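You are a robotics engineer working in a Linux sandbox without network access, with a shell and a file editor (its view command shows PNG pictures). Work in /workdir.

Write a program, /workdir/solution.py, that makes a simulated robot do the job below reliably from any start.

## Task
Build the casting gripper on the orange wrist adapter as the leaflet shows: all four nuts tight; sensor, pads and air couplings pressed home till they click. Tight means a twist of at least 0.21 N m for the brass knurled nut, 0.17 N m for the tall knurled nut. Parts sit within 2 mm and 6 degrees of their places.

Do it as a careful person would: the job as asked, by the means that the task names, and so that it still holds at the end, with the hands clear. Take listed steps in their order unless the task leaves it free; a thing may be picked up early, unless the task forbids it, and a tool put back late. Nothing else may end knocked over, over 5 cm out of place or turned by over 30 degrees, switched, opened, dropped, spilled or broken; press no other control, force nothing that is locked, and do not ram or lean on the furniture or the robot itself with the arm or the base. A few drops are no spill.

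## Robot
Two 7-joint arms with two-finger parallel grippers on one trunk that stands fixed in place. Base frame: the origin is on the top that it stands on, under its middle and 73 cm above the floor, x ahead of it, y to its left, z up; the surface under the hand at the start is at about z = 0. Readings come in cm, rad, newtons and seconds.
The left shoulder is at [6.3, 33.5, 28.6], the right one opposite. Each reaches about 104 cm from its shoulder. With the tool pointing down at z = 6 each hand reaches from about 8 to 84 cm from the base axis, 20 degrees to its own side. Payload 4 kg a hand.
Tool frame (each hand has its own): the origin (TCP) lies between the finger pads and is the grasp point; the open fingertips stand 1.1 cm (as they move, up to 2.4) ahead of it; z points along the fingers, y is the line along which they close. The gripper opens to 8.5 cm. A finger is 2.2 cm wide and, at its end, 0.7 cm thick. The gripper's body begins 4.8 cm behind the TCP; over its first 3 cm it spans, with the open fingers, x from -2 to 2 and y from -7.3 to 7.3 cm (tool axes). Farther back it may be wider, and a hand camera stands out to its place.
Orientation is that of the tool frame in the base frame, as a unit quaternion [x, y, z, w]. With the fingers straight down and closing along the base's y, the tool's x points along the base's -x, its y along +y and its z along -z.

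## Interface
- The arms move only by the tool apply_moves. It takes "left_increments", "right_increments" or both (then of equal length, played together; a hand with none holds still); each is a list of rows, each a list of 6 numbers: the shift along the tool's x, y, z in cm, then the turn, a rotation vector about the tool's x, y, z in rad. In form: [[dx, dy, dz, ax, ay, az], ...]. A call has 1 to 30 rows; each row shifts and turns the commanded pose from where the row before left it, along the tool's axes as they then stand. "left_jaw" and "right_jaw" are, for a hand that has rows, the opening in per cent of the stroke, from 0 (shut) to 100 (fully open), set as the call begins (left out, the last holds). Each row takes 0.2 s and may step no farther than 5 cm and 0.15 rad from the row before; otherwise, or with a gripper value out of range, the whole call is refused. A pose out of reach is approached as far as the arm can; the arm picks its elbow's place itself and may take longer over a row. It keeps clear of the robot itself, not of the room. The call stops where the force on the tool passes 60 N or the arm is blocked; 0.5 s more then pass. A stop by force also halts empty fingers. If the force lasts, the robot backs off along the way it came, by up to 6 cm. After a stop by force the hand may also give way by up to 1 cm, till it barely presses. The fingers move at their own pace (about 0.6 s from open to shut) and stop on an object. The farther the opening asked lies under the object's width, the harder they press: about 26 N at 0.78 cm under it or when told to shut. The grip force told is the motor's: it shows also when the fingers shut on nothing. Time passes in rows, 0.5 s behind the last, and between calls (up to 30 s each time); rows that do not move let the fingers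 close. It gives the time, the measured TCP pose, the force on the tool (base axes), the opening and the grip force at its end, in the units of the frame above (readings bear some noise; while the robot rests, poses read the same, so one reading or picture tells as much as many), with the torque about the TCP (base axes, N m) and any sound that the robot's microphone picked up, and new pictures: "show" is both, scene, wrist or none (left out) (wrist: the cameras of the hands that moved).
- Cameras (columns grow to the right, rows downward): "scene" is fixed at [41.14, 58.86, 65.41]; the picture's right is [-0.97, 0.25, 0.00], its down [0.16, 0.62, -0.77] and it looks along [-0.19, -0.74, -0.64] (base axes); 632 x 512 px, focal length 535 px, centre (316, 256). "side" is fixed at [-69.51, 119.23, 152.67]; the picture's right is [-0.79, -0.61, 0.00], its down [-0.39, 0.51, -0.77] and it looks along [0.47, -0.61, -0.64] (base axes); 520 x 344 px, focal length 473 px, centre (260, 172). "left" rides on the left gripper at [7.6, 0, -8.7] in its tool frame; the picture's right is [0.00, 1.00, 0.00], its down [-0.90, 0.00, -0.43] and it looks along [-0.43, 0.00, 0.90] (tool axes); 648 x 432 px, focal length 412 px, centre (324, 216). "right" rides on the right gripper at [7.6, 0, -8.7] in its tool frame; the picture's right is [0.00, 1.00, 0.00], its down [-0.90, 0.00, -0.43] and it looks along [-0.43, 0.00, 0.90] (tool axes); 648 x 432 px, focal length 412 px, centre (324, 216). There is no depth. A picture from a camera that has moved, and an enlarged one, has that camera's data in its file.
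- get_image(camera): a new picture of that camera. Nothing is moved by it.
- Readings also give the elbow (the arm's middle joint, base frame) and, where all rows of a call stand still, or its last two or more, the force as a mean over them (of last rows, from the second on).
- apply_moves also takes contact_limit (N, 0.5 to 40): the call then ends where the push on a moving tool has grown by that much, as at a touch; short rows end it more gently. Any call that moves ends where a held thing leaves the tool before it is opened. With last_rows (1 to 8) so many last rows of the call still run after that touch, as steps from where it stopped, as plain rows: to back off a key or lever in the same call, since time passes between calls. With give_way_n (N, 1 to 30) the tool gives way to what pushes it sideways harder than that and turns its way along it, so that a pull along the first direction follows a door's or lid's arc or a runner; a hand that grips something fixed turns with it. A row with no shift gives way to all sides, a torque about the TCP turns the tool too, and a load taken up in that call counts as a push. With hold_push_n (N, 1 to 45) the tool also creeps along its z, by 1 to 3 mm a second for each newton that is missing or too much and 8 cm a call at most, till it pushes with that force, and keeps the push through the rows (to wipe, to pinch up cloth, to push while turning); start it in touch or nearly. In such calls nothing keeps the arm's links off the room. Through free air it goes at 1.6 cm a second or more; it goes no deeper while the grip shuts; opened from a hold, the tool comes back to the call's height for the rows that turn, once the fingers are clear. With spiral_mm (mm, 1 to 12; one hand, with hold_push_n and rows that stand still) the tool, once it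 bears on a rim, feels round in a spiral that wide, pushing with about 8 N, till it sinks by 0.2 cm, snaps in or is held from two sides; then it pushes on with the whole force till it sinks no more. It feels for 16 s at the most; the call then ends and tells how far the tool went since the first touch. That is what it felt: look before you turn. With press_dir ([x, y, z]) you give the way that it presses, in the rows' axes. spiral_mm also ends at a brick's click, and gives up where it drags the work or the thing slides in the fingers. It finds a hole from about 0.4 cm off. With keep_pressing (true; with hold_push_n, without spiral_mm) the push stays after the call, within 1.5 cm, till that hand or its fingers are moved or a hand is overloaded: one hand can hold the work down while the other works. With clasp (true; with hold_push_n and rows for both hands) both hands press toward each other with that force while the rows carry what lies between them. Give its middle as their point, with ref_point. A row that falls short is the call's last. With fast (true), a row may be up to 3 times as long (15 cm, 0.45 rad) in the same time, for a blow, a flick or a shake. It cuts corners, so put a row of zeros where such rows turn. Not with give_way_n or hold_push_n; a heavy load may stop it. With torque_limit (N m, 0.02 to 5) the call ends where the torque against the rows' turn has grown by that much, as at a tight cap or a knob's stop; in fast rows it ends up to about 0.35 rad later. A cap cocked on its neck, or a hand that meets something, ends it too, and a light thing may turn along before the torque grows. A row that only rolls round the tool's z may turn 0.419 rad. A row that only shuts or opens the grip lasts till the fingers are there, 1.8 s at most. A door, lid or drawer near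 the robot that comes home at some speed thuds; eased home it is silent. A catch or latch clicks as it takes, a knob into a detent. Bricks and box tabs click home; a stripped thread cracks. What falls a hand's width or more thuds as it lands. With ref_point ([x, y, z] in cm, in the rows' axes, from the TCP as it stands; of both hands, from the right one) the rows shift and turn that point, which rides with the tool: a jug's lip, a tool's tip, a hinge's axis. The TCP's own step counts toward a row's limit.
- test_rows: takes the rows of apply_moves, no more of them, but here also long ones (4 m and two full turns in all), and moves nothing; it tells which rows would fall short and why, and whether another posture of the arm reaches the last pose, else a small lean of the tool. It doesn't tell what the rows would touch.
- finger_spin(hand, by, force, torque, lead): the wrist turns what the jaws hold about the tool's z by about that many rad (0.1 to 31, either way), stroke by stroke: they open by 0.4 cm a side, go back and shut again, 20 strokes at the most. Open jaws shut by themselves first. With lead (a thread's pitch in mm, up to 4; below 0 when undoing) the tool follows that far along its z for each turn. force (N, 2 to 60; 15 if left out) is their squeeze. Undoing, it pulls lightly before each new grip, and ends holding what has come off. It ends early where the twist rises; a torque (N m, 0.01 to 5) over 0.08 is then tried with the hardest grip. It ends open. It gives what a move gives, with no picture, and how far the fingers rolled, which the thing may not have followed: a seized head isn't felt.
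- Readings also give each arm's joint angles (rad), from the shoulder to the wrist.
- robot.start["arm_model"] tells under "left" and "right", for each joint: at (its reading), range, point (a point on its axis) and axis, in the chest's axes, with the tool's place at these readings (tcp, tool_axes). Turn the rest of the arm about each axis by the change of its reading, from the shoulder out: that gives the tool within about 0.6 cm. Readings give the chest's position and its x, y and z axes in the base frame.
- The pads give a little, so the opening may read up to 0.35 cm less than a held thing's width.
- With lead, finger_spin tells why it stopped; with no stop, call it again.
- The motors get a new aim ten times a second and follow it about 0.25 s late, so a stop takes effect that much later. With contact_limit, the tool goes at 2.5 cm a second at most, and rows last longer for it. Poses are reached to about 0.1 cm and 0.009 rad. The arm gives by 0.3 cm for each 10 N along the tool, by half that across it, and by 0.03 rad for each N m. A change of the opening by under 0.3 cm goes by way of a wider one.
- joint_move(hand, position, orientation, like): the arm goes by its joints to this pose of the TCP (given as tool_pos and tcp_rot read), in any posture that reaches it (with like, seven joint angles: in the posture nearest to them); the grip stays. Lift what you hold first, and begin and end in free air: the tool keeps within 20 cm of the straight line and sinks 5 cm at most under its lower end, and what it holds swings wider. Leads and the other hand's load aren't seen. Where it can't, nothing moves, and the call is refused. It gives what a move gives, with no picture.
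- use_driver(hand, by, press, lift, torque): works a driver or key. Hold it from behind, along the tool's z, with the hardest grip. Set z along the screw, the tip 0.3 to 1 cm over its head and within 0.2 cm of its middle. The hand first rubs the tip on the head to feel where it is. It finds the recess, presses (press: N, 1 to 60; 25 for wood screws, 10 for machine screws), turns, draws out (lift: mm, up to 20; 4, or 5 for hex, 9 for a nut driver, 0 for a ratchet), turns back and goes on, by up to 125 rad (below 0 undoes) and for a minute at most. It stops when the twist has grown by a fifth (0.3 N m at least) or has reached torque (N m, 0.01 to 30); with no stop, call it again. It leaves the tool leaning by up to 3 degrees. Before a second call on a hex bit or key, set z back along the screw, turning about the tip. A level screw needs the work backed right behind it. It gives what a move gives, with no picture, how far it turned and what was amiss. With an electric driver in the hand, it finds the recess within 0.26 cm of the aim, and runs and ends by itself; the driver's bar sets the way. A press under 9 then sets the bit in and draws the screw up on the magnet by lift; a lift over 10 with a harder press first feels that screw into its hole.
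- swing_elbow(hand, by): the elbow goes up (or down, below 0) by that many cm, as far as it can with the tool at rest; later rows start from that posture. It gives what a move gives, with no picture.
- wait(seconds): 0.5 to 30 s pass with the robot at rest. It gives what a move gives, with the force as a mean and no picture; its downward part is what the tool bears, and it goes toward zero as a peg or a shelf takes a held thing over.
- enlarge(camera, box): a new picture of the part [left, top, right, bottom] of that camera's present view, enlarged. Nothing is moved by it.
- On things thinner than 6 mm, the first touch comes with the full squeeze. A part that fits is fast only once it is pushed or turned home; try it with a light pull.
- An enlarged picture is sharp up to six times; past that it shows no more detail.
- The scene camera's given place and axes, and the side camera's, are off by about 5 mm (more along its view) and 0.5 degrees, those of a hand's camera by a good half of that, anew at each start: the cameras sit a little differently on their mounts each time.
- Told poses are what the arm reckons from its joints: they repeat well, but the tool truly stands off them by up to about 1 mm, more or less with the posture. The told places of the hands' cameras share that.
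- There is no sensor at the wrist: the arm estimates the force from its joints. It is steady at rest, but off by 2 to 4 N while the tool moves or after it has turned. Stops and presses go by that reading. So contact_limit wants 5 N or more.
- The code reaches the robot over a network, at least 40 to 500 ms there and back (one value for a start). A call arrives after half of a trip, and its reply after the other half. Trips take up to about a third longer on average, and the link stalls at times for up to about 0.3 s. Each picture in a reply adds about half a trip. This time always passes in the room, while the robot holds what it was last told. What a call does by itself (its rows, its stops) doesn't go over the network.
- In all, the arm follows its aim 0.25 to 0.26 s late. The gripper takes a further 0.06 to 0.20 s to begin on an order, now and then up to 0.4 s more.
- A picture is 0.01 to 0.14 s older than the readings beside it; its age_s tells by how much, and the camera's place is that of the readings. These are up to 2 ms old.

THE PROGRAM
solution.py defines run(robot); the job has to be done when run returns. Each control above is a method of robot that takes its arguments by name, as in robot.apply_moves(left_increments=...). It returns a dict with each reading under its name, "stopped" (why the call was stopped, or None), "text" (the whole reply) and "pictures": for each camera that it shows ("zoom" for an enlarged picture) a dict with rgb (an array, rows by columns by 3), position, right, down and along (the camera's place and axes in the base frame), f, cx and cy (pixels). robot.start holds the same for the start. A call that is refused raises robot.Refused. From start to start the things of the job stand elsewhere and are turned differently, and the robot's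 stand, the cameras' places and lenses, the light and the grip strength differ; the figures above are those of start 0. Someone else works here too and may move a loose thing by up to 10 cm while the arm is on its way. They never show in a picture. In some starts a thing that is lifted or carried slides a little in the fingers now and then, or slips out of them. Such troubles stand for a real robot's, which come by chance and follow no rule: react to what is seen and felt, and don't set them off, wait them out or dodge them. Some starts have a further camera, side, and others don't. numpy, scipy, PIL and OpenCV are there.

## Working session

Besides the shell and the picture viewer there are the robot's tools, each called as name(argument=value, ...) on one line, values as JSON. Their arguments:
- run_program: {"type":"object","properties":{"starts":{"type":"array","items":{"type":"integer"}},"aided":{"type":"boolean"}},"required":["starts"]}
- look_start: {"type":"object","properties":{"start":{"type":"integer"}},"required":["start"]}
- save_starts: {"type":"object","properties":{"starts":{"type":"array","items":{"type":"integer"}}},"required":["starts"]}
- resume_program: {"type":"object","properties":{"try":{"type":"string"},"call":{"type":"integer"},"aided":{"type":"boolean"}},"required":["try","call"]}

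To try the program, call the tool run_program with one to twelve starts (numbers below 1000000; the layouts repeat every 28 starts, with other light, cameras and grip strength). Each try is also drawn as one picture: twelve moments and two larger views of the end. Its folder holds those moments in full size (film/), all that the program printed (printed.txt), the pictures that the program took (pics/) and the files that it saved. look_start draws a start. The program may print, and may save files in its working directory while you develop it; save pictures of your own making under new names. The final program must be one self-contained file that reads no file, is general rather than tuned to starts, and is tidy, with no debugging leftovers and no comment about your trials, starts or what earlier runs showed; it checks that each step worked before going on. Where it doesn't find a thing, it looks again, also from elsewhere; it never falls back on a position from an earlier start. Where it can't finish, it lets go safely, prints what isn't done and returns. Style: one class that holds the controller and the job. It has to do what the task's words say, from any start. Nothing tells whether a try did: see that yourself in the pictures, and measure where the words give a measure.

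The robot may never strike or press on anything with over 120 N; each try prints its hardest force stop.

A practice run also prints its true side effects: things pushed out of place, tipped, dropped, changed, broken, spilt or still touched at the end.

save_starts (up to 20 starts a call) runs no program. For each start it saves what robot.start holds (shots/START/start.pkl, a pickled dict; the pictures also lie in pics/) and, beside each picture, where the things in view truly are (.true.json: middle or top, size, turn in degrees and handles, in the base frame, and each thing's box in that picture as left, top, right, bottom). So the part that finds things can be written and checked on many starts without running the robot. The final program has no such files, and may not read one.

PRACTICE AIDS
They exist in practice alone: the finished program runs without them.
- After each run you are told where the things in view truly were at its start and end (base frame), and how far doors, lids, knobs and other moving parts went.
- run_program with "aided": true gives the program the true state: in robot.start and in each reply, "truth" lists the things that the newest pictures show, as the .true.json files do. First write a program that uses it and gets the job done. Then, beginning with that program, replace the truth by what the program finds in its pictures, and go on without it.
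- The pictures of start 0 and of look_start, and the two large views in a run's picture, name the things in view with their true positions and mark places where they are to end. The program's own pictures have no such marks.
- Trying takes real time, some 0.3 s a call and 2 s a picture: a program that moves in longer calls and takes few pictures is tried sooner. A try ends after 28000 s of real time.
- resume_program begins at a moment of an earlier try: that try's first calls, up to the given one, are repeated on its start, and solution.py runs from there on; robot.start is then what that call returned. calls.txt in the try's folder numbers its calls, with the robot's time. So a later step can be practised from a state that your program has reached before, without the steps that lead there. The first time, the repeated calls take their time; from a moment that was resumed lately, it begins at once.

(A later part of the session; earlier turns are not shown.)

```bash
cd /workdir; cat dev/p9_job.py
```

```text
    # ------------------------------------------------------------ taking a part and putting it down

    def settle(self, hand, goal, near, true, opening=None):
        """Brings the tool within near cm and true rad of a goal, aiming past it by what the arm falls short."""
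        aim = goal
        for _ in range(4):
            if self.move(hand, aim, opening, step=0.5, contact_limit=15):
                raise RuntimeError(f"the {hand} hand met something over the gripper")
            distance, twist = apart(self.tool(hand), goal)
            if distance < near and twist < true:
                break
            aim = goal @ inverse(self.tool(hand)) @ aim

    def take(self, plan):
        """Looks at a part from close by, grips it and lifts it out from among the other things."""
        hand, part, grip, things = plan.hand, plan.part, plan.grip, self.things(without=plan.part)
        self.travel(hand, standoff(part.frame @ grip.tool), grip.opening)
        self.confirm(part, self.look(hand, middle_of(part), part.shape.radius + 3))
        if not any(self.takes(hand, part, [grip], things)):
            raise RuntimeError(f"the {part.kind} needs another grip")
        goal = part.frame @ grip.tool
        self.move(hand, standoff(goal))
        self.move(hand, goal, contact_limit=9)
        if apart(self.tool(hand), goal)[0] > 0.45:
            raise RuntimeError(f"the {hand} hand met something on its way to the {part.kind}")
        self.play(hand, [self.aim(hand)], 0)
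        if not -0.45 < self.width(hand) - grip.width < 0.3:
            self.play(hand, [self.aim(hand)], grip.opening)
            self.lose(part)
            raise RuntimeError(f"the {hand} hand did not get hold of the {part.kind}")
        miss = inverse(goal) @ self.tool(hand)
        part.in_hand = inverse(grip.tool @ pose(miss[:3, 3] * [1, 0, 1], turn(turn_vector(miss[:3, :3]) * EY)))
        part.grip, self.held[hand] = grip, part
        self.loose = [t for t in self.loose if t is not part]
        if self.play(hand, through([self.aim(hand)] + way_out(part, grip, things), step=1.0), contact_limit=20):
            raise RuntimeError(f"the {part.kind} caught on something")

    def measure_hold(self, hand, view):
        """Learns from a view how the part sits in the fingers; tells whether it has slid."""
        part = self.held[hand]
        before = view.tool @ part.in_hand
        frame, shown = held_pose(part.shape, before, view)
        if shown < 0.33:
            raise RuntimeError(f"the {part.kind} does not sit in the fingers as it should")
        part.in_hand = inverse(view.tool) @ frame
        distance, twist = apart(before, frame)
        return distance > 0.6 or twist > 0.12

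    def height(self, hand, place):
        """How high the held part is over a place."""
        return (self.tool(hand) @ self.held[hand].in_hand)[2, 3] - place[2, 3]

    def lower(self, hand, by, step, force):
        """Lowers the hand in short steps, till it pushes with a force at the most."""
        return self.move(hand, shifted(self.aim(hand), -by * EZ), step=step, contact_limit=force)

    def release(self, hand, opening):
        self.held[hand] = None
        self.play(hand, [self.aim(hand)], opening)

    def withdraw(self, hand):
        self.move(hand, standoff(self.aim(hand)), step=2.5)

    def put_down(self, hand, place, measure=True):
        """Leaves the held part on the table, in about this pose."""
        part = self.held[hand]
        self.travel(hand, shifted(place, STANDOFF * EZ) @ inverse(part.in_hand))
        if measure:
            self.measure_hold(hand, self.look(hand))
        goal = place @ inverse(part.in_hand)
        self.move(hand, raised(shifted(goal, 0.8 * EZ), goal[2, 3] + 0.4 - lowest(hands_at([goal], part.grip.width))[0]),
                  step=0.5, contact_limit=12)
        for _ in range(2):
            if self.height(hand, place) > 0.25:
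                self.lower(hand, self.height(hand, place) + 0.35, 0.12, 5)
        part.frame, part.views = place, []
        part.frame = list(variants(part, []))[-1].frame if 0.02 < tilt_of(part) < 0.4 else place
        self.release(hand, part.grip.width + 1.4)
        self.loose.append(part)
        self.withdraw(hand)

    def put_aside(self, hand):
        """Leaves the held part in a free place, standing as well as the grip allows."""
        part, grip = self.held[hand], self.held[hand].grip
        rest = getattr(grip, "rest", pose())
        grip = Record(tool=inverse(part.in_hand), opening=grip.width + 1.4, rest=rest)
        place = next(self.free_places(hand, part, grip, self.things()), None)
        if place is None:
            raise RuntimeError(f"there is no place for the {part.kind}")
        self.put_down(hand, place, measure=False)

    def drag(self, plan):
        """Bears lightly on a part with the shut fingertips and drags it; where it ends is left to be seen."""
        hand, part = plan.hand, plan.part
        tools = [shifted(frame, -0.4 * EZ) @ plan.grip.tool for frame in (part.frame, plan.place)]
        self.travel(hand, standoff(tools[0]), 0)
        self.lose(part)
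        if not self.move(hand, backed(tools[0], 1.5), contact_limit=9):
            self.play(hand, through([self.aim(hand)] + tools, step=0.3), contact_limit=22)
        self.withdraw(hand)

    def shift_part(self, plan):
        if plan.grip.width:
            self.take(plan)
            self.put_down(plan.hand, plan.place)
        else:
            self.drag(plan)

    # ------------------------------------------------------------ fitting a part

    def seen_motion(self, view, step, screens):
        """The motion from where the step's seat is thought to be to where a view shows it."""
        motion = best_motion(self.fitted, [view], (0.5, 0.4, 0.3, 0.2, 0.15, 0.1, 0.07), (0.15, 0.15, 0.05, 0.002, 0.002, 0.005), screens)
        if step.host is None:
            return motion
        host = self.steps[step.host].part
        others = [thing(t.shape, motion @ t.frame) for t in self.fitted if t is not host]
        return best_motion([thing(host.shape, motion @ host.frame)], [view], (0.12, 0.08, 0.06),
                           (0.05, 0.05, 0.02, 0.002, 0.002, 0.01), screens + others) @ motion

    def feel_for_seat(self, hand):
        """Bears lightly on the held part and leads it round in a spiral; tells whether it sank, is caught or slides freely."""
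        middle, passed = shifted(self.aim(hand), -0.3 * EZ), [self.tool(hand)[:3, 3]]
        for k in range(22):
            self.move(hand, shifted(middle, (0.1 + 0.025 * k) * heading(k * np.pi / 3)), step=0.15)
            passed.append(self.tool(hand)[:3, 3])
            if passed[-1][2] < passed[0][2] - 0.2:
                self.move(hand, pose([*passed[-1][:2], middle[2, 3]], middle[:3, :3]))
                return "sank"
        self.move(hand, shifted(middle, 0.3 * EZ))
        return "caught" if np.ptp(passed, axis=0)[:2].max() < 0.62 else "free"

    def enter(self, hand, kind, seat):
        """Lowers the held part into its seat, as far as it goes without force; tells whether it got there."""
        goal = shifted(seat, (kind.rim + 0.4) * EZ) @ inverse(self.held[hand].in_hand)
        self.settle(hand, goal, 0.07, 0.004 if self.held[hand].kind == "body" else 0.012)
        for attempt, force in enumerate((6, 12, 12, 12, 16)):
            felt = attempt > 1 and self.feel_for_seat(hand)
            if felt == "free":
                return False
            self.lower(hand, self.height(hand, seat) - kind.entered + 0.35, 0.2, 22 if felt == "caught" else force)
            height = self.height(hand, seat)
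            if felt == "caught" or height < kind.entered + 0.3:
                return height < kind.rim - 0.15
        return False

    def insert(self, hand, step):
        """Brings the held part over its seat, aims by a view of both and enters it; returns the seat as seen."""
        part, kind = self.held[hand], KINDS[step.kind]
        for _ in range(5):
            (cost,), (seat,) = self.seat_choices(hand, step, [shifted(inverse(part.in_hand), 0.3 * EZ)], self.things())
            if cost == np.inf:
                break
            self.travel(hand, shifted(seat, (kind.rim + HOVER) * EZ) @ inverse(part.in_hand))
            view = self.look(hand)
            if self.measure_hold(hand, view):
                continue
            seat = self.seen_motion(view, step, [thing(part.shape, view.tool @ part.in_hand)]) @ seat
            if self.enter(hand, kind, seat):
                return seat
            self.move(hand, raised(self.aim(hand), view.tool[2, 3]), step=0.5)
        raise RuntimeError(f"the {step.kind} does not go into its seat")

    def press_home(self, hand, step, seat):
        """Presses a part in with the shut fingertips, till it clicks."""
        kind = KINDS[step.kind]
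        top = carry(seat, SHAPES[step.kind].high[2] * EZ)
        over = pose(top + (fingertip(0) + kind.entered + 0.7) * EZ, axes_from(-EZ, self.aim(hand)[:3, 0]))
        for force in (28, 38):
            if "snap" not in self.sounds:
                self.move(hand, raised(self.aim(hand), over[2, 3]), step=1.5)
                self.settle(hand, over, 0.1, 0.02, opening=0)
                self.lower(hand, 3, 0.2, force)
        return "snap" in self.sounds

    def roll_room(self, hand, axis, opening):
        """The rolls about its axis that the tool can take from this pose, in steps, in the way that tightens."""
        arm, ends = self.arms[hand], []
        for sign in (-1, 1):
            tools = np.array([axis @ pose(axes=turn(sign * ROLL_STEP * k * EZ)) for k in range(1, 27)])
            joints = follow(arm, self.joints(hand), tools)[0][1:]
            free = (joint_room(arm, joints) > 0.12) & (self.clearance(hand, tools, joints, opening, self.things()) > 0.05)
            other = self.arm_balls(OTHER[hand], self.joints(OTHER[hand]))[0]
            free &= gap_to_balls(self.arm_balls(hand, joints), other) > 2 * SELF_GAP
            ends.append(sign * np.argmin(np.append(free, False)))
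        return max(ends[0], ends[1] - 26), ends[1]

    def nut_grip(self, hand, step, seat):
        """The pose of the tool on the knurl of a nut, upright and turned as it is now."""
        kind = KINDS[step.kind]
        return pose(seat[:3, 3] + (kind.tip + 0.15 + fingertip(kind.width)) * EZ, axes_from(-EZ, self.aim(hand)[:3, 0]))

    def run_down(self, hand, step, seat):
        """Turns a nut that stands on its stud most of the way down, in long strokes with a light grip."""
        kind, axis = KINDS[step.kind], self.nut_grip(hand, step, seat)
        loose, light = kind.width + 0.7, kind.width - 0.55
        self.move(hand, axis, step=1.0)
        first, last = self.roll_room(hand, axis, loose)
        rolled = [axis @ pose(axes=turn(ROLL_STEP * k * EZ)) for k in range(first, last + 1)]
        at, left, stops = -first, FREE_RUN, 0
        while left > 0 and stops < 3 and len(rolled) > 6:
            stroke = rolled[at:][:int(left / ROLL_STEP) + 2]
            stops += bool(self.play(hand, stroke[:1] * 2 + [shifted(tool, -0.1 * EZ) for tool in stroke], light, torque_limit=0.65))
            if self.width(hand) < light + 0.1:
                raise RuntimeError(f"the {step.kind} does not stand on its stud")
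            end = min(range(at, at + len(stroke)), key=lambda k: (apart(rolled[k], self.tool(hand))[1]))
            left -= ROLL_STEP * (end - at)
            at = 0 if left > 0 else min(end, len(rolled) // 2)
            self.play(hand, [self.aim(hand)] * 2 + rolled[at:end + 1][::-1], loose)

    def tighten(self, hand, step, seat):
        """Turns a nut till its twist has risen well past what counts as tight; tells whether it has."""
        kind = KINDS[step.kind]
        for margin in (1.7, 1.7, 1.4, 1.25):
            self.move(hand, self.nut_grip(hand, step, seat), kind.width + 0.7, step=1.0)
            stopped = self.call("finger_spin", hand=hand, by=16, force=15, torque=margin * kind.twist, lead=10 * THREAD_PITCH)["stopped"]
            self.aims[hand], self.openings[hand] = self.told(hand), self.width(hand)
            if "twist" in str(stopped) or "nothing" in str(stopped):
                return "twist" in stopped
        return False

    def seen_in_seat(self, hand, step, seat):
        """The seat itself if views show a step's part in it; else the pose near it in which they show the part, or None."""
        shape, kind, views = SHAPES[step.kind], KINDS[step.kind], []
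        for view in self.seat_views(hand, thing(shape, seat)):
            view.camera = inverse(self.seen_motion(view, step, [thing(shape, seat)])) @ view.camera
            views.append(view)
            frames = [fit(shape, shifted(seat, up * EZ), views, (0.2, 0.15, 0.1, 0.08, 0.06), (0.08, 0.08, 0.1, 0.01, 0.01, 0.02), self.fitted)
                      for up in (0, 0.3, 0.6, kind.rim)]
            scores = [agreement(shape, frame, views, 0.07, self.fitted) for frame in frames]
            best = np.argmax(np.dot(scores, (1, -0.3)))
            distance, twist = apart(frames[best], seat)
            shown = np.divide(*scores[best]) > 0.33 - 0.05 * len(views)
            if shown and distance < 0.22 and twist < 0.08:
                return seat
        return frames[best] if shown else None

    def seat_views(self, hand, part):
        """Views of a part on the gripper: from where the hand is, then from low down on further sides."""
        views = [self.look(hand)]
        yield views[0]
        for _ in range(2):
            view = self.close_view(middle_of(part), part.shape.radius + 3, views, slope=0.5)
            if view:
                views.append(view)
                yield view

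    def make_fast(self, hand, step, seat):
        """Tightens a part or presses it home, if it needs that, and backs off; tells whether the twist rose or it clicked."""
        kind = KINDS[step.kind]
        fast = self.tighten(hand, step, seat) if kind.twist else kind.clicks and self.press_home(hand, step, seat)
        self.withdraw(hand)
        return fast

    def fit_part(self, hand, step):
        """Seats the held part, makes it fast and checks by eye that it is in its place."""
        part, kind, self.sounds = self.held[hand], KINDS[step.kind], ""
        seat = part.frame = self.insert(hand, step)
        try:
            if kind.clicks:
                self.lower(hand, 1.6, 0.2, 22)
            seat = pose([*(self.tool(hand) @ part.in_hand)[:2, 3], seat[2, 3]], seat[:3, :3])
            true_seat = min(self.seat(step) @ symmetries(step.kind), key=lambda frame: apart(frame, seat)[1])
            self.release(hand, kind.width + 0.8)
            if kind.twist:
                self.run_down(hand, step, seat)
            fast, over = self.make_fast(hand, step, seat), self.aim(hand)
            self.loose.append(part)
            seen = self.seen_in_seat(hand, step, true_seat)
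            if (kind.twist or kind.clicks) and seen is not None and seen is not true_seat:
                self.travel(hand, over, kind.width + 0.8)
                fast = self.make_fast(hand, step, seat)
                seen = self.seen_in_seat(hand, step, true_seat)
        except RuntimeError:
            self.lose(part)
            raise
        if fast or (seen is true_seat and not kind.twist):
            self.loose = [t for t in self.loose if t is not part]
            step.part, part.frame = part, true_seat
            self.fitted.append(part)
            return
        if seen is None:
            self.lose(part)
        else:
            part.frame, part.views = seen, []
        raise RuntimeError(f"the {step.kind} is not fast in its place")

    # ------------------------------------------------------------ the job

    def recover(self):
        """Backs both hands out of whatever they are near, and sets down what they hold."""
        for hand in HANDS:
            if gap_to_things(hands_at([self.tool(hand)], self.width(hand)), self.surroundings())[0] < 0.5:
                self.move(hand, shifted(self.aim(hand), STANDOFF * EZ) if self.held[hand] else standoff(self.aim(hand)), step=1.5)
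            if self.held[hand]:
                self.put_aside(hand)

    def persist(self, piece_of_work, *arguments):
        """Repeats a piece of work till it tells that it is done, recovering from what goes wrong."""
        troubles = []
        for _ in range(ROUNDS):
            try:
                if troubles:
                    self.recover()
                if piece_of_work(*arguments):
                    return
            except RuntimeError as trouble:
                troubles.append(str(trouble))
                print(f"Setback: {trouble}.")
                if troubles.count(str(trouble)) > 2 and "slipped" not in str(trouble):
                    break
        raise RuntimeError("the setbacks do not end")

    def clear_adapter(self):
        """Moves one of the parts that the growing gripper would hem in; tells whether none is left."""
        self.find_lost()
        plan = next(filter(None, map(self.early_plan, self.loose)), None)
        if plan:
            self.shift_part(plan)
        return not plan

    def advance(self, step):
        """Does the next thing toward a step; tells whether the step is done."""
        self.find_lost()
        if not any(part.kind == step.kind for part in self.loose):
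            self.search(step.kind)
        if not any(part.kind == step.kind for part in self.loose):
            raise RuntimeError(f"the {step.kind} is nowhere to be seen")
        plan = self.plan_for(step)
        if plan.place is not None:
            self.shift_part(plan)
            return False
        self.take(plan)
        self.fit_part(plan.hand, step)
        return True

    def stand_clear(self):
        """Leaves both hands empty and well away from the gripper."""
        self.recover()
        for hand in HANDS * bool(self.adapter):
            self.make_way(hand, np.array([[*middle_of(self.adapter), 15]]))
        return True

    def build(self):
        try:
            self.survey()
            self.persist(self.clear_adapter)
            for step in self.steps:
                self.persist(self.advance, step)
        except RuntimeError as trouble:
            print(f"Giving up: {trouble}.")
        try:
            self.persist(self.stand_clear)
        except RuntimeError:
            print("The hands could not be taken clear.")
        undone = [step.kind for step in self.steps if not step.part]
        print("Not fitted: " + ", ".join(undone) + "." if undone else "The gripper is built.")


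def run(robot):
    CastingGripperJob(robot).build()
```

```bash
cd /workdir; cat dev/p7_survey.py dev/p8_plan.py
```

```text
    # ------------------------------------------------------------ learning where things are

    def locate_adapter(self):
        between = np.mean([self.tool(hand)[1, 3] for hand in HANDS])
        seen = orange_place([make_view(picture) for picture in self.robot.start["pictures"].values()])
        for place in [seen] * (seen is not None) + [np.array([33, between + y, 0]) for y in (0, 20, -20, 40)]:
            place = np.array([np.clip(place[0], 28, 36), place[1], 0])
            view = self.go_and_look(HANDS, [(viewpoint(place, a, 1.5, 46), 0) for a in np.arange(8) * np.pi / 4])
            frame = view and find_adapter(view)
            if frame is not None:
                self.adapter = thing(ADAPTER, pose(frame[:3, 3] * [1, 1, 0], axes_from(EZ, frame[:3, 0])))
                self.fitted.append(self.adapter)
                corner = pose(self.adapter.frame[:3, 3])
                self.room += [thing(shape, corner) for shape in (WALLS, NEIGHBOUR, CABINET)]
                self.furniture = [thing(LEAFLET_ZONE, corner @ pose((11, 0, 0), LEAFLET_LEAN))]
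                return view
        raise RuntimeError("the adapter is nowhere to be seen")

    def adapter_views(self, hand):
        """Three close views of the adapter, with the camera on as different sides of the hand as the arm allows."""
        target, views = carry(self.adapter.frame, (-1, 0, BAR)), []
        inward = np.arctan2(*(self.arms[hand].shoulder - target)[1::-1])
        options = np.array(list(itertools.product(np.arange(-8, 8) * np.pi / 8, (0.8, 1.0, 1.2, 1.5, 1.9, 2.2), (20, 25, 32, 42))))
        tools = np.array([viewpoint(target, inward + azimuth, elevation, distance) for azimuth, elevation, distance in options])
        for side in np.array([-1.5, 0, 1.5]) * (-1 if self.joints(hand)[6] > 0 else 1):
            costs = np.abs(options - (side, 1.2, 0)) @ (10, 6, 0.5)
            for view in views:
                costs += [40 * max(0.8 - apart(tool, view.tool)[1], 0) for tool in tools]
            views += filter(None, [self.go_and_look([hand], list(zip(tools, costs)))])
        return views

    def overhead_view(self, hands, x, y, distance):
        """A view straight down on a place given in the adapter's frame."""
        target = carry(self.adapter.frame, (x, y, 0))
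        return self.go_and_look(hands, [(viewpoint(target, a + b, elevation, distance), 12 * abs(b) + 12 * abs(elevation - 1.5))
                                        for a in (-np.pi / 2, np.pi / 2) for b in (0, -0.4, 0.4) for elevation in (1.2, 1.5, 1.8)])

    def overhead_views(self, hand, x):
        """Views down on the hand's share of the table."""
        stations = [y for y in STATIONS if (self.adapter.frame[1, 3] * 1.3 + y > 0) == (hand == "left")]
        return list(filter(None, (self.overhead_view([hand], x, y, 45) for y in stations[::1 if hand == "left" else -1])))

    def survey(self):
        """Finds the adapter, learns the cameras' errors from it, and finds the boards, the leaflet and the parts."""
        for hand in HANDS:
            self.set_posture(hand)
        views = [self.locate_adapter()]
        for hand in (views[0].hand, OTHER[views[0].hand]):
            views += self.adapter_views(hand) + self.overhead_views(hand, -7)
        self.adapter.frame = calibrate(ADAPTER, self.adapter.frame, views, self.errors,
                                       (0.8, 0.7, 0.6, 0.5, 0.4, 0.3, 0.3, 0.2, 0.2, 0.15, 0.1, 0.1, 0.07, 0.07))
        self.furniture = find_furniture(views, self.adapter)
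        self.take_stock(views)

    def missing(self):
        """The kinds of which fewer parts are known than the steps need."""
        known = [t.kind for t in self.fitted + self.loose + list(filter(None, self.held.values()))]
        needed = [step.kind for step in self.steps]
        return [kind for kind in KINDS if known.count(kind) < needed.count(kind)]

    def close_view(self, place, size, earlier, slope=1.05):
        """A view of a place, past the things around it and from another side than the earlier views."""
        probes = place + np.array([[0, 0, -0.8], *(0.3 * size * heading(a) - 0.5 * EZ for a in np.arange(6) * np.pi / 3)])
        options = list(itertools.product(np.arange(12) * np.pi / 6, (0.5, 0.8, 1.05, 1.3, 1.55), (0, 6, 14)))
        tools = np.array([viewpoint(place, azimuth, elevation, 13 + 1.5 * size + far) for azimuth, elevation, far in options])
        eyes = (tools @ CAMERA)[:, :3, 3]
        costs = np.array([6 * abs(elevation - slope) + far / 2 for _, elevation, far in options])
        for item in self.scenery():
            blocked = hidden(item.shape, local(item.frame, np.tile(probes, (len(eyes), 1))), local(item.frame, eyes.repeat(len(probes), 0)))
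            costs += 30 * blocked.reshape(len(eyes), -1).mean(axis=1)
        for view in earlier:
            costs += 30 * np.maximum(0.7 - angle(eyes - place, view.camera[:3, 3] - place), 0)
        return self.go_and_look(HANDS, list(zip(tools, costs)), place, size)

    def side_views(self, place, size, count):
        views = []
        for _ in range(count):
            views += filter(None, [self.close_view(place, size, views)])
        return views

    def examine(self, spot, kinds, far, least_views=1):
        """Looks closely at a spot, from further sides while in doubt, and notes the part that lies there; tells whether one does."""
        size, things, close, parts = 15 if kinds == ["body"] else 6, self.scenery(), [], []
        on_top = spot is not None and spot[2] > 4
        while spot is not None and len(close) < 3:
            view = self.close_view(spot, size, close)
            if not view:
                break
            close = close + [view]
            parts = ranked([*guesses(view, spot, kinds, things, 3.2 + size / 15, on_top), *parts], close, showing(far, spot, things, 3), things)
            score = parts[0].score if parts else 0
            spot = middle_of(parts[0]) if score > SURE else spot
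            rivals = [part for part in parts[1:] if part.score > score - 2 and np.linalg.norm(middle_of(part) - spot) < 2.5]
            plain = score > 2 * SURE and is_level(parts[0]) and not rivals
            if len(close) >= least_views and (plain or score < 1 or (score > SURE and len(close) > 1)):
                break
        found = [part for part in parts[:1] if part.score > SURE and not any(alike(part, known) for known in self.loose + self.fitted)]
        self.loose += found
        return bool(found)

    def take_stock(self, views, least_views=1, near=None):
        """Examines what the views show on the table beside the known things, from near a place on, till no part is missing."""
        for view in views:
            view.doubt = 0.35
        if "body" in self.missing():
            self.examine(blue_spot(views, self.scenery(), self.adapter, False), ["body"], views, least_views)
        kinds, visited = sorted({step.kind for step in self.steps if not step.part} - {"body"}), []
        for least in (0.3, 0.22, 0.14):
            spots = busy_spots(views, self.scenery(), self.adapter) if set(kinds) & set(self.missing()) else []
            spots = [spot for strength, spot in spots if strength > least][:20]
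            while spots and set(kinds) & set(self.missing()):
                spot = spots.pop(0 if near is None else np.argmin(cdist(spots, [near])))
                explained = gap_to_place(spot, self.loose + self.room[1:] + self.furniture[-1:]) < 0.8
                if not explained and all(np.linalg.norm(spot - seen) > 1.5 for seen in visited):
                    if self.examine(spot, kinds, views, least_views) and gap_to_place(spot, self.loose[-1:]) > 1.5:
                        self.examine(spot, kinds, views, least_views)
                    visited.append(spot)
                    near = near if self.last_seen else spot

    def search_gripper(self, kind, near):
        """Looks for a part on the gripper and under it, beginning near a place."""
        if kind == "body":
            views = self.side_views(carry(self.adapter.frame, BAR * EZ), 14, 3)
            self.examine(blue_spot(views, self.scenery(), self.adapter, True), [kind], views, 2)
            return
        places = carry(self.adapter.frame, [(-6, 0, 0), *((0, y, 0) for y in (-10.5, -3.5, 3.5, 10.5))])
        places = np.array(sorted(places, key=lambda place: np.linalg.norm(place - near)))
        tops = places + np.outer(ground_level(places + 20 * EZ, self.fitted), EZ)
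        for spot in [*tops, *(place for place in places if gap_to_place(place + 2 * EZ, self.fitted) > 0)]:
            if kind in self.missing():
                self.examine(spot + 1.3 * EZ, [kind], [], 2)

    def search(self, kind):
        """Looks for a missing part where it was last seen, about the gripper, and all over the table."""
        place = self.last_seen.get(kind)
        ways = [lambda x=x: self.take_stock([view for hand in HANDS for view in self.overhead_views(hand, x)], 2, place) for x in (-14, 2)]
        near = place is not None and gap_to_place([*place[:2], BAR], [self.adapter]) < FAR
        ways.insert(0 if near else 1, lambda: self.search_gripper(kind, place if near else middle_of(self.adapter)))
        if place is not None:
            ways.insert(0, lambda: self.take_stock(self.side_views(place * [1, 1, 0], 18, 2), near=place))
        for way in ways:
            if kind in self.missing():
                way()
        if kind not in self.missing():
            self.last_seen.pop(kind, None)

    def find_lost(self):
        for kind in list(self.last_seen):
            self.search(kind)

    def confirm(self, part, view):
        """Brings a loose part's pose up to date from a new view; a part that has left its place is noted as missing."""
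        things = self.scenery(without=part)
        seen = judged(part, [view], [], things)
        if seen.score < SURE / 2 or np.linalg.norm(middle_of(seen) - middle_of(part)) > 0.8:
            self.lose(part)
            raise RuntimeError(f"the {part.kind} is no longer where it was")
        for earlier in part.views:
            earlier.doubt = 0.2
        vars(part).update(vars(ranked(variants(part, things), part.views[-2:] + [view], [], things)[0]))
        part.frame = fit(part.shape, part.frame, [view], (0.3, 0.2, 0.12, 0.08), LEVEL, nearby(part, things))

    def lose(self, part):
        self.loose = [t for t in self.loose if t is not part]
        self.last_seen[part.kind] = middle_of(part)

    # ------------------------------------------------------------ planning how to take a part

    def seat(self, step):
        """The pose in which a step's part is to end."""
        if step.host is None:
            return self.adapter.frame @ step.seat
        host = self.steps[step.host]
        return (host.part.frame if host.part else self.seat(host)) @ step.seat

    def step_for(self, part):
        """The last step that uses a part of this kind."""
        return [step for step in self.steps if step.kind == part.kind][-1]

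    def things_at(self, step, part):
        """What will stand around a part when its step comes."""
        before = [s for s in self.steps[:step.number] if not s.part]
        gone = {s.kind for s in before} - {step.kind}
        return (self.room + self.furniture + self.fitted + [t for t in self.loose if t is not part and t.kind not in gone]
                + [thing(SHAPES[s.kind], self.seat(s), s.kind) for s in before])

    def takes(self, hand, part, grips, things):
        """The ways in which a hand can take a part with one of the grips, the cheapest first."""
        if not grips:
            return
        tools = part.frame @ np.array([grip.tool for grip in grips])
        widths, openings, costs = np.array([(grip.width, grip.opening, grip.cost) for grip in grips]).T
        gaps, joints = self.room_at(hand, tools, widths, things)
        costs += strain(joints) / 3 + self.effort(hand, joints) / 2
        for share in (0, 0.15, 0.4, 1):
            live = np.flatnonzero(gaps > TOUCHING)
            if len(live):
                stops = [tool + share * (standoff(tool) - tool) for tool in tools[live]]
                gaps[live] = np.minimum(gaps[live], self.room_at(hand, stops, openings[live], things + [part])[0] - share ** 2)
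        costs += 20 * np.maximum(0.6 - gaps, 0)
        for index in sorted(np.flatnonzero(gaps > TOUCHING), key=lambda i: costs[i])[:30]:
            if way_out(part, grips[index], things):
                yield Record(hand=hand, part=part, grip=grips[index], cost=costs[index], gap=gaps[index], place=None)

    def seat_choices(self, hand, step, tools_on_part, things):
        """For each pose of the tool on a part, the cost of fitting it so (inf where it can't be), and its pose in the seat."""
        kind, frames = KINDS[step.kind], self.seat(step) @ symmetries(step.kind)
        tools = (frames @ np.array(tools_on_part)[:, None]).reshape(-1, 4, 4)
        hovers = pose((kind.rim + HOVER) * EZ) @ tools
        (gaps, joints), (above, _) = (self.room_at(hand, t, kind.width + 0.8, things) for t in (tools, hovers))
        costs = strain(joints) + 8 * np.maximum(1.2 - gaps, 0) + self.effort(hand, joints) / 2
        rims, eyes = np.tile(frames[0, :3, 3] + (kind.rim + 0.05) * EZ, (len(tools), 1)), (hovers @ CAMERA)[:, :3, 3]
        costs += 8 * np.any([hidden(t.shape, local(t.frame, rims), local(t.frame, eyes)) for t in things], axis=0)
        costs = np.where((gaps > 0.02) & (above > 1), costs, np.inf).reshape(len(tools_on_part), -1)
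        return costs.min(axis=1), frames[costs.argmin(axis=1)]

    def seating_grips(self, step, part):
        """For each hand, the grips with which it can bring a part into its seat, with the cost of that added."""
        grips, found = fitting_grips(step.kind), {}
        plains = {id(grip.plain): grip.plain for grip in grips}
        for hand in HANDS:
            costs = dict(zip(plains, self.seat_choices(hand, step, list(plains.values()), self.things_at(step, part))[0]))
            found[hand] = [Record(**{**vars(grip), "cost": grip.cost + costs[id(grip.plain)]})
                           for grip in grips if costs[id(grip.plain)] < np.inf]
        return found

    def fitting_plan(self, part, step, grips=None):
        """The best way to take a part so that it can go straight into its seat, or None."""
        if part.kind == "ring" and part.frame[2, 2] < 0:
            part.frame = part.frame @ pose(2 * part.shape.middle, turn(np.pi * EX))
        if tilt_of(part) > 0.55:
            return None
        grips = grips or self.seating_grips(step, part)
        plans = [next(self.takes(hand, part, grips[hand], self.things_at(step, part)), None) for hand in HANDS]
        return min(filter(None, plans), key=lambda plan: plan.cost, default=None)

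    def free_places(self, hand, part, grip, things):
        """Poses on the table in which the hand can leave a part that it holds so, the handiest first."""
        spots = carry(self.adapter.frame, list(itertools.product(np.arange(-26, 16, 3), np.arange(-46, 46, 3), [0])))
        standing = [t for t in things if t.shape is not TABLE]
        probes = np.column_stack([spots + EZ, np.zeros(len(spots))])[:, None]
        room = np.minimum(gap_to_things(probes, standing), gap_to_balls(probes, MAST) - 8)
        reach = np.linalg.norm((spots - self.arms[hand].shoulder)[:, :2], axis=1)
        costs = (np.linalg.norm(spots - middle_of(part), axis=1) + np.linalg.norm(spots - self.adapter.frame[:3, 3], axis=1)) / 15
        costs += 2 * (FAR - room) + np.maximum(np.abs(reach - 42) - 12, 0) / 2
        order = [i for i in np.argsort(costs) if room[i] > 4 and spots[i, 0] > 8]
        rest = shifted(grip.rest, -carry(grip.rest, part.shape.middle) * [1, 1, 0])
        for some in (order[k:k + 25] for k in range(0, len(order), 25)):
            frames = np.array([pose(spots[i], turn(a * EZ)) @ rest for i in some for a in np.arange(12) * np.pi / 6])
            gaps, joints = self.room_at(hand, frames @ grip.tool, grip.opening, standing)
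            above = self.room_at(hand, [standoff(tool) for tool in frames @ grip.tool], grip.opening, things)[0]
            around = gap_to_things(placed(frames, part_balls(part.shape)), standing)
            worth = costs[some].repeat(12) + strain(joints) + self.effort(hand, joints) / 2
            yield from (frames[i] for i in np.argsort(worth) if gaps[i] > 1.2 and above[i] > 1.2 and around[i] > 2.5)

    def moving_plan(self, part, things, counts=(2500, 12000), may_lie=True):
        """The best way to set a part down where it can be taken for fitting, or at least be set upright from; or None."""
        step = self.step_for(part)
        seating = self.seating_grips(step, part)

        def leads_on(place, upright):
            there, part.frame = part.frame, place
            onward = self.fitting_plan(part, step, seating) if upright else self.moving_plan(part, things, (1500,), False)
            part.frame = there
            return onward and onward.gap > TOUCHING + 0.05

        for count, upright in itertools.product(counts * any(seating.values()), (True, False)[:1 + may_lie]):
            grips = moving_grips(part, upright, count, self.random)
            plans = [plan for hand in HANDS for plan in itertools.islice(self.takes(hand, part, grips, things), 3)]
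            for plan in sorted(plans, key=lambda plan: plan.cost):
                places = itertools.islice(self.free_places(plan.hand, part, plan.grip, things), 0, 60 if may_lie else 1, 7)
                plan.place = next((place for place in places if not may_lie or leads_on(place, upright)), None)
                if plan.place is not None:
                    return plan
        return None

    def unblocking_plan(self, part):
        """A way to take one of a part's loose neighbours away from it, or None."""
        keep_off = thing(make_shape(rod(14, -1, 0.1, "others"), spacing=4), pose(middle_of(part) * [1, 1, 0]))
        neighbours = [other for other in nearby(part, self.loose, 5.9) if other is not part]
        for other in sorted(neighbours, key=lambda t: gap_to_place(middle_of(part), [t])):
            plan = self.moving_plan(other, self.things(without=other) + [keep_off], (2500,))
            if plan:
                return plan
        return None

    def dragging_plan(self, part):
        """A way to drag a part that no grip reaches into the open, with the shut fingertips on its top; or None."""
        things, shares = self.things(without=part), np.array([0.15, 0.4, 1])
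        ways = [5 * heading(a) for a in np.arange(16) * np.pi / 8]
        room = [gap_to_things(placed([shifted(part.frame, share * way + 0.3 * EZ) for share in shares], part_balls(part.shape)), things[1:])
                for way in ways]
        way, grips = ways[np.argmax(np.dot(room, 1 / shares))], dragging_grips(part, 400, self.random)
        for plan in sorted((plan for hand in HANDS for plan in self.takes(hand, part, grips, things)), key=lambda plan: plan.cost):
            passed = [shifted(part.frame, share * way - 0.3 * EZ) @ plan.grip.tool for share in shares]
            if self.room_at(plan.hand, passed, 0, things)[0].min() > 0:
                plan.place = shifted(part.frame, way)
                return plan
        return None

    def plan_for(self, step):
        """What to do next toward a step: fit one of its parts, set one upright or in reach, or clear the way to one."""
        parts = [part for part in self.loose if part.kind == step.kind]
        for planner in (lambda part: self.fitting_plan(part, step), lambda part: self.moving_plan(part, self.things(without=part)),
                        self.unblocking_plan, self.dragging_plan):
            plans = list(filter(None, map(planner, parts)))
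            if plans:
                return min(plans, key=lambda plan: plan.cost + 20 * (plan.part.score < 1.5 * SURE))
        raise RuntimeError(f"no hand can take the {step.kind}")

    def early_plan(self, part):
        """A way to move a part now, if the growing gripper would hem it in; else None."""
        step = self.step_for(part)
        if step.number < 2 or not nearby(part, [self.adapter], 5.9):
            return None
        later = self.fitting_plan(part, step)
        if later and later.gap > 0.25:
            return None
        plan = self.moving_plan(part, self.things(without=part))
        if plan or later or self.moving_plan(part, self.things_at(step, part)):
            return plan
        return self.unblocking_plan(part) or self.dragging_plan(part)
```

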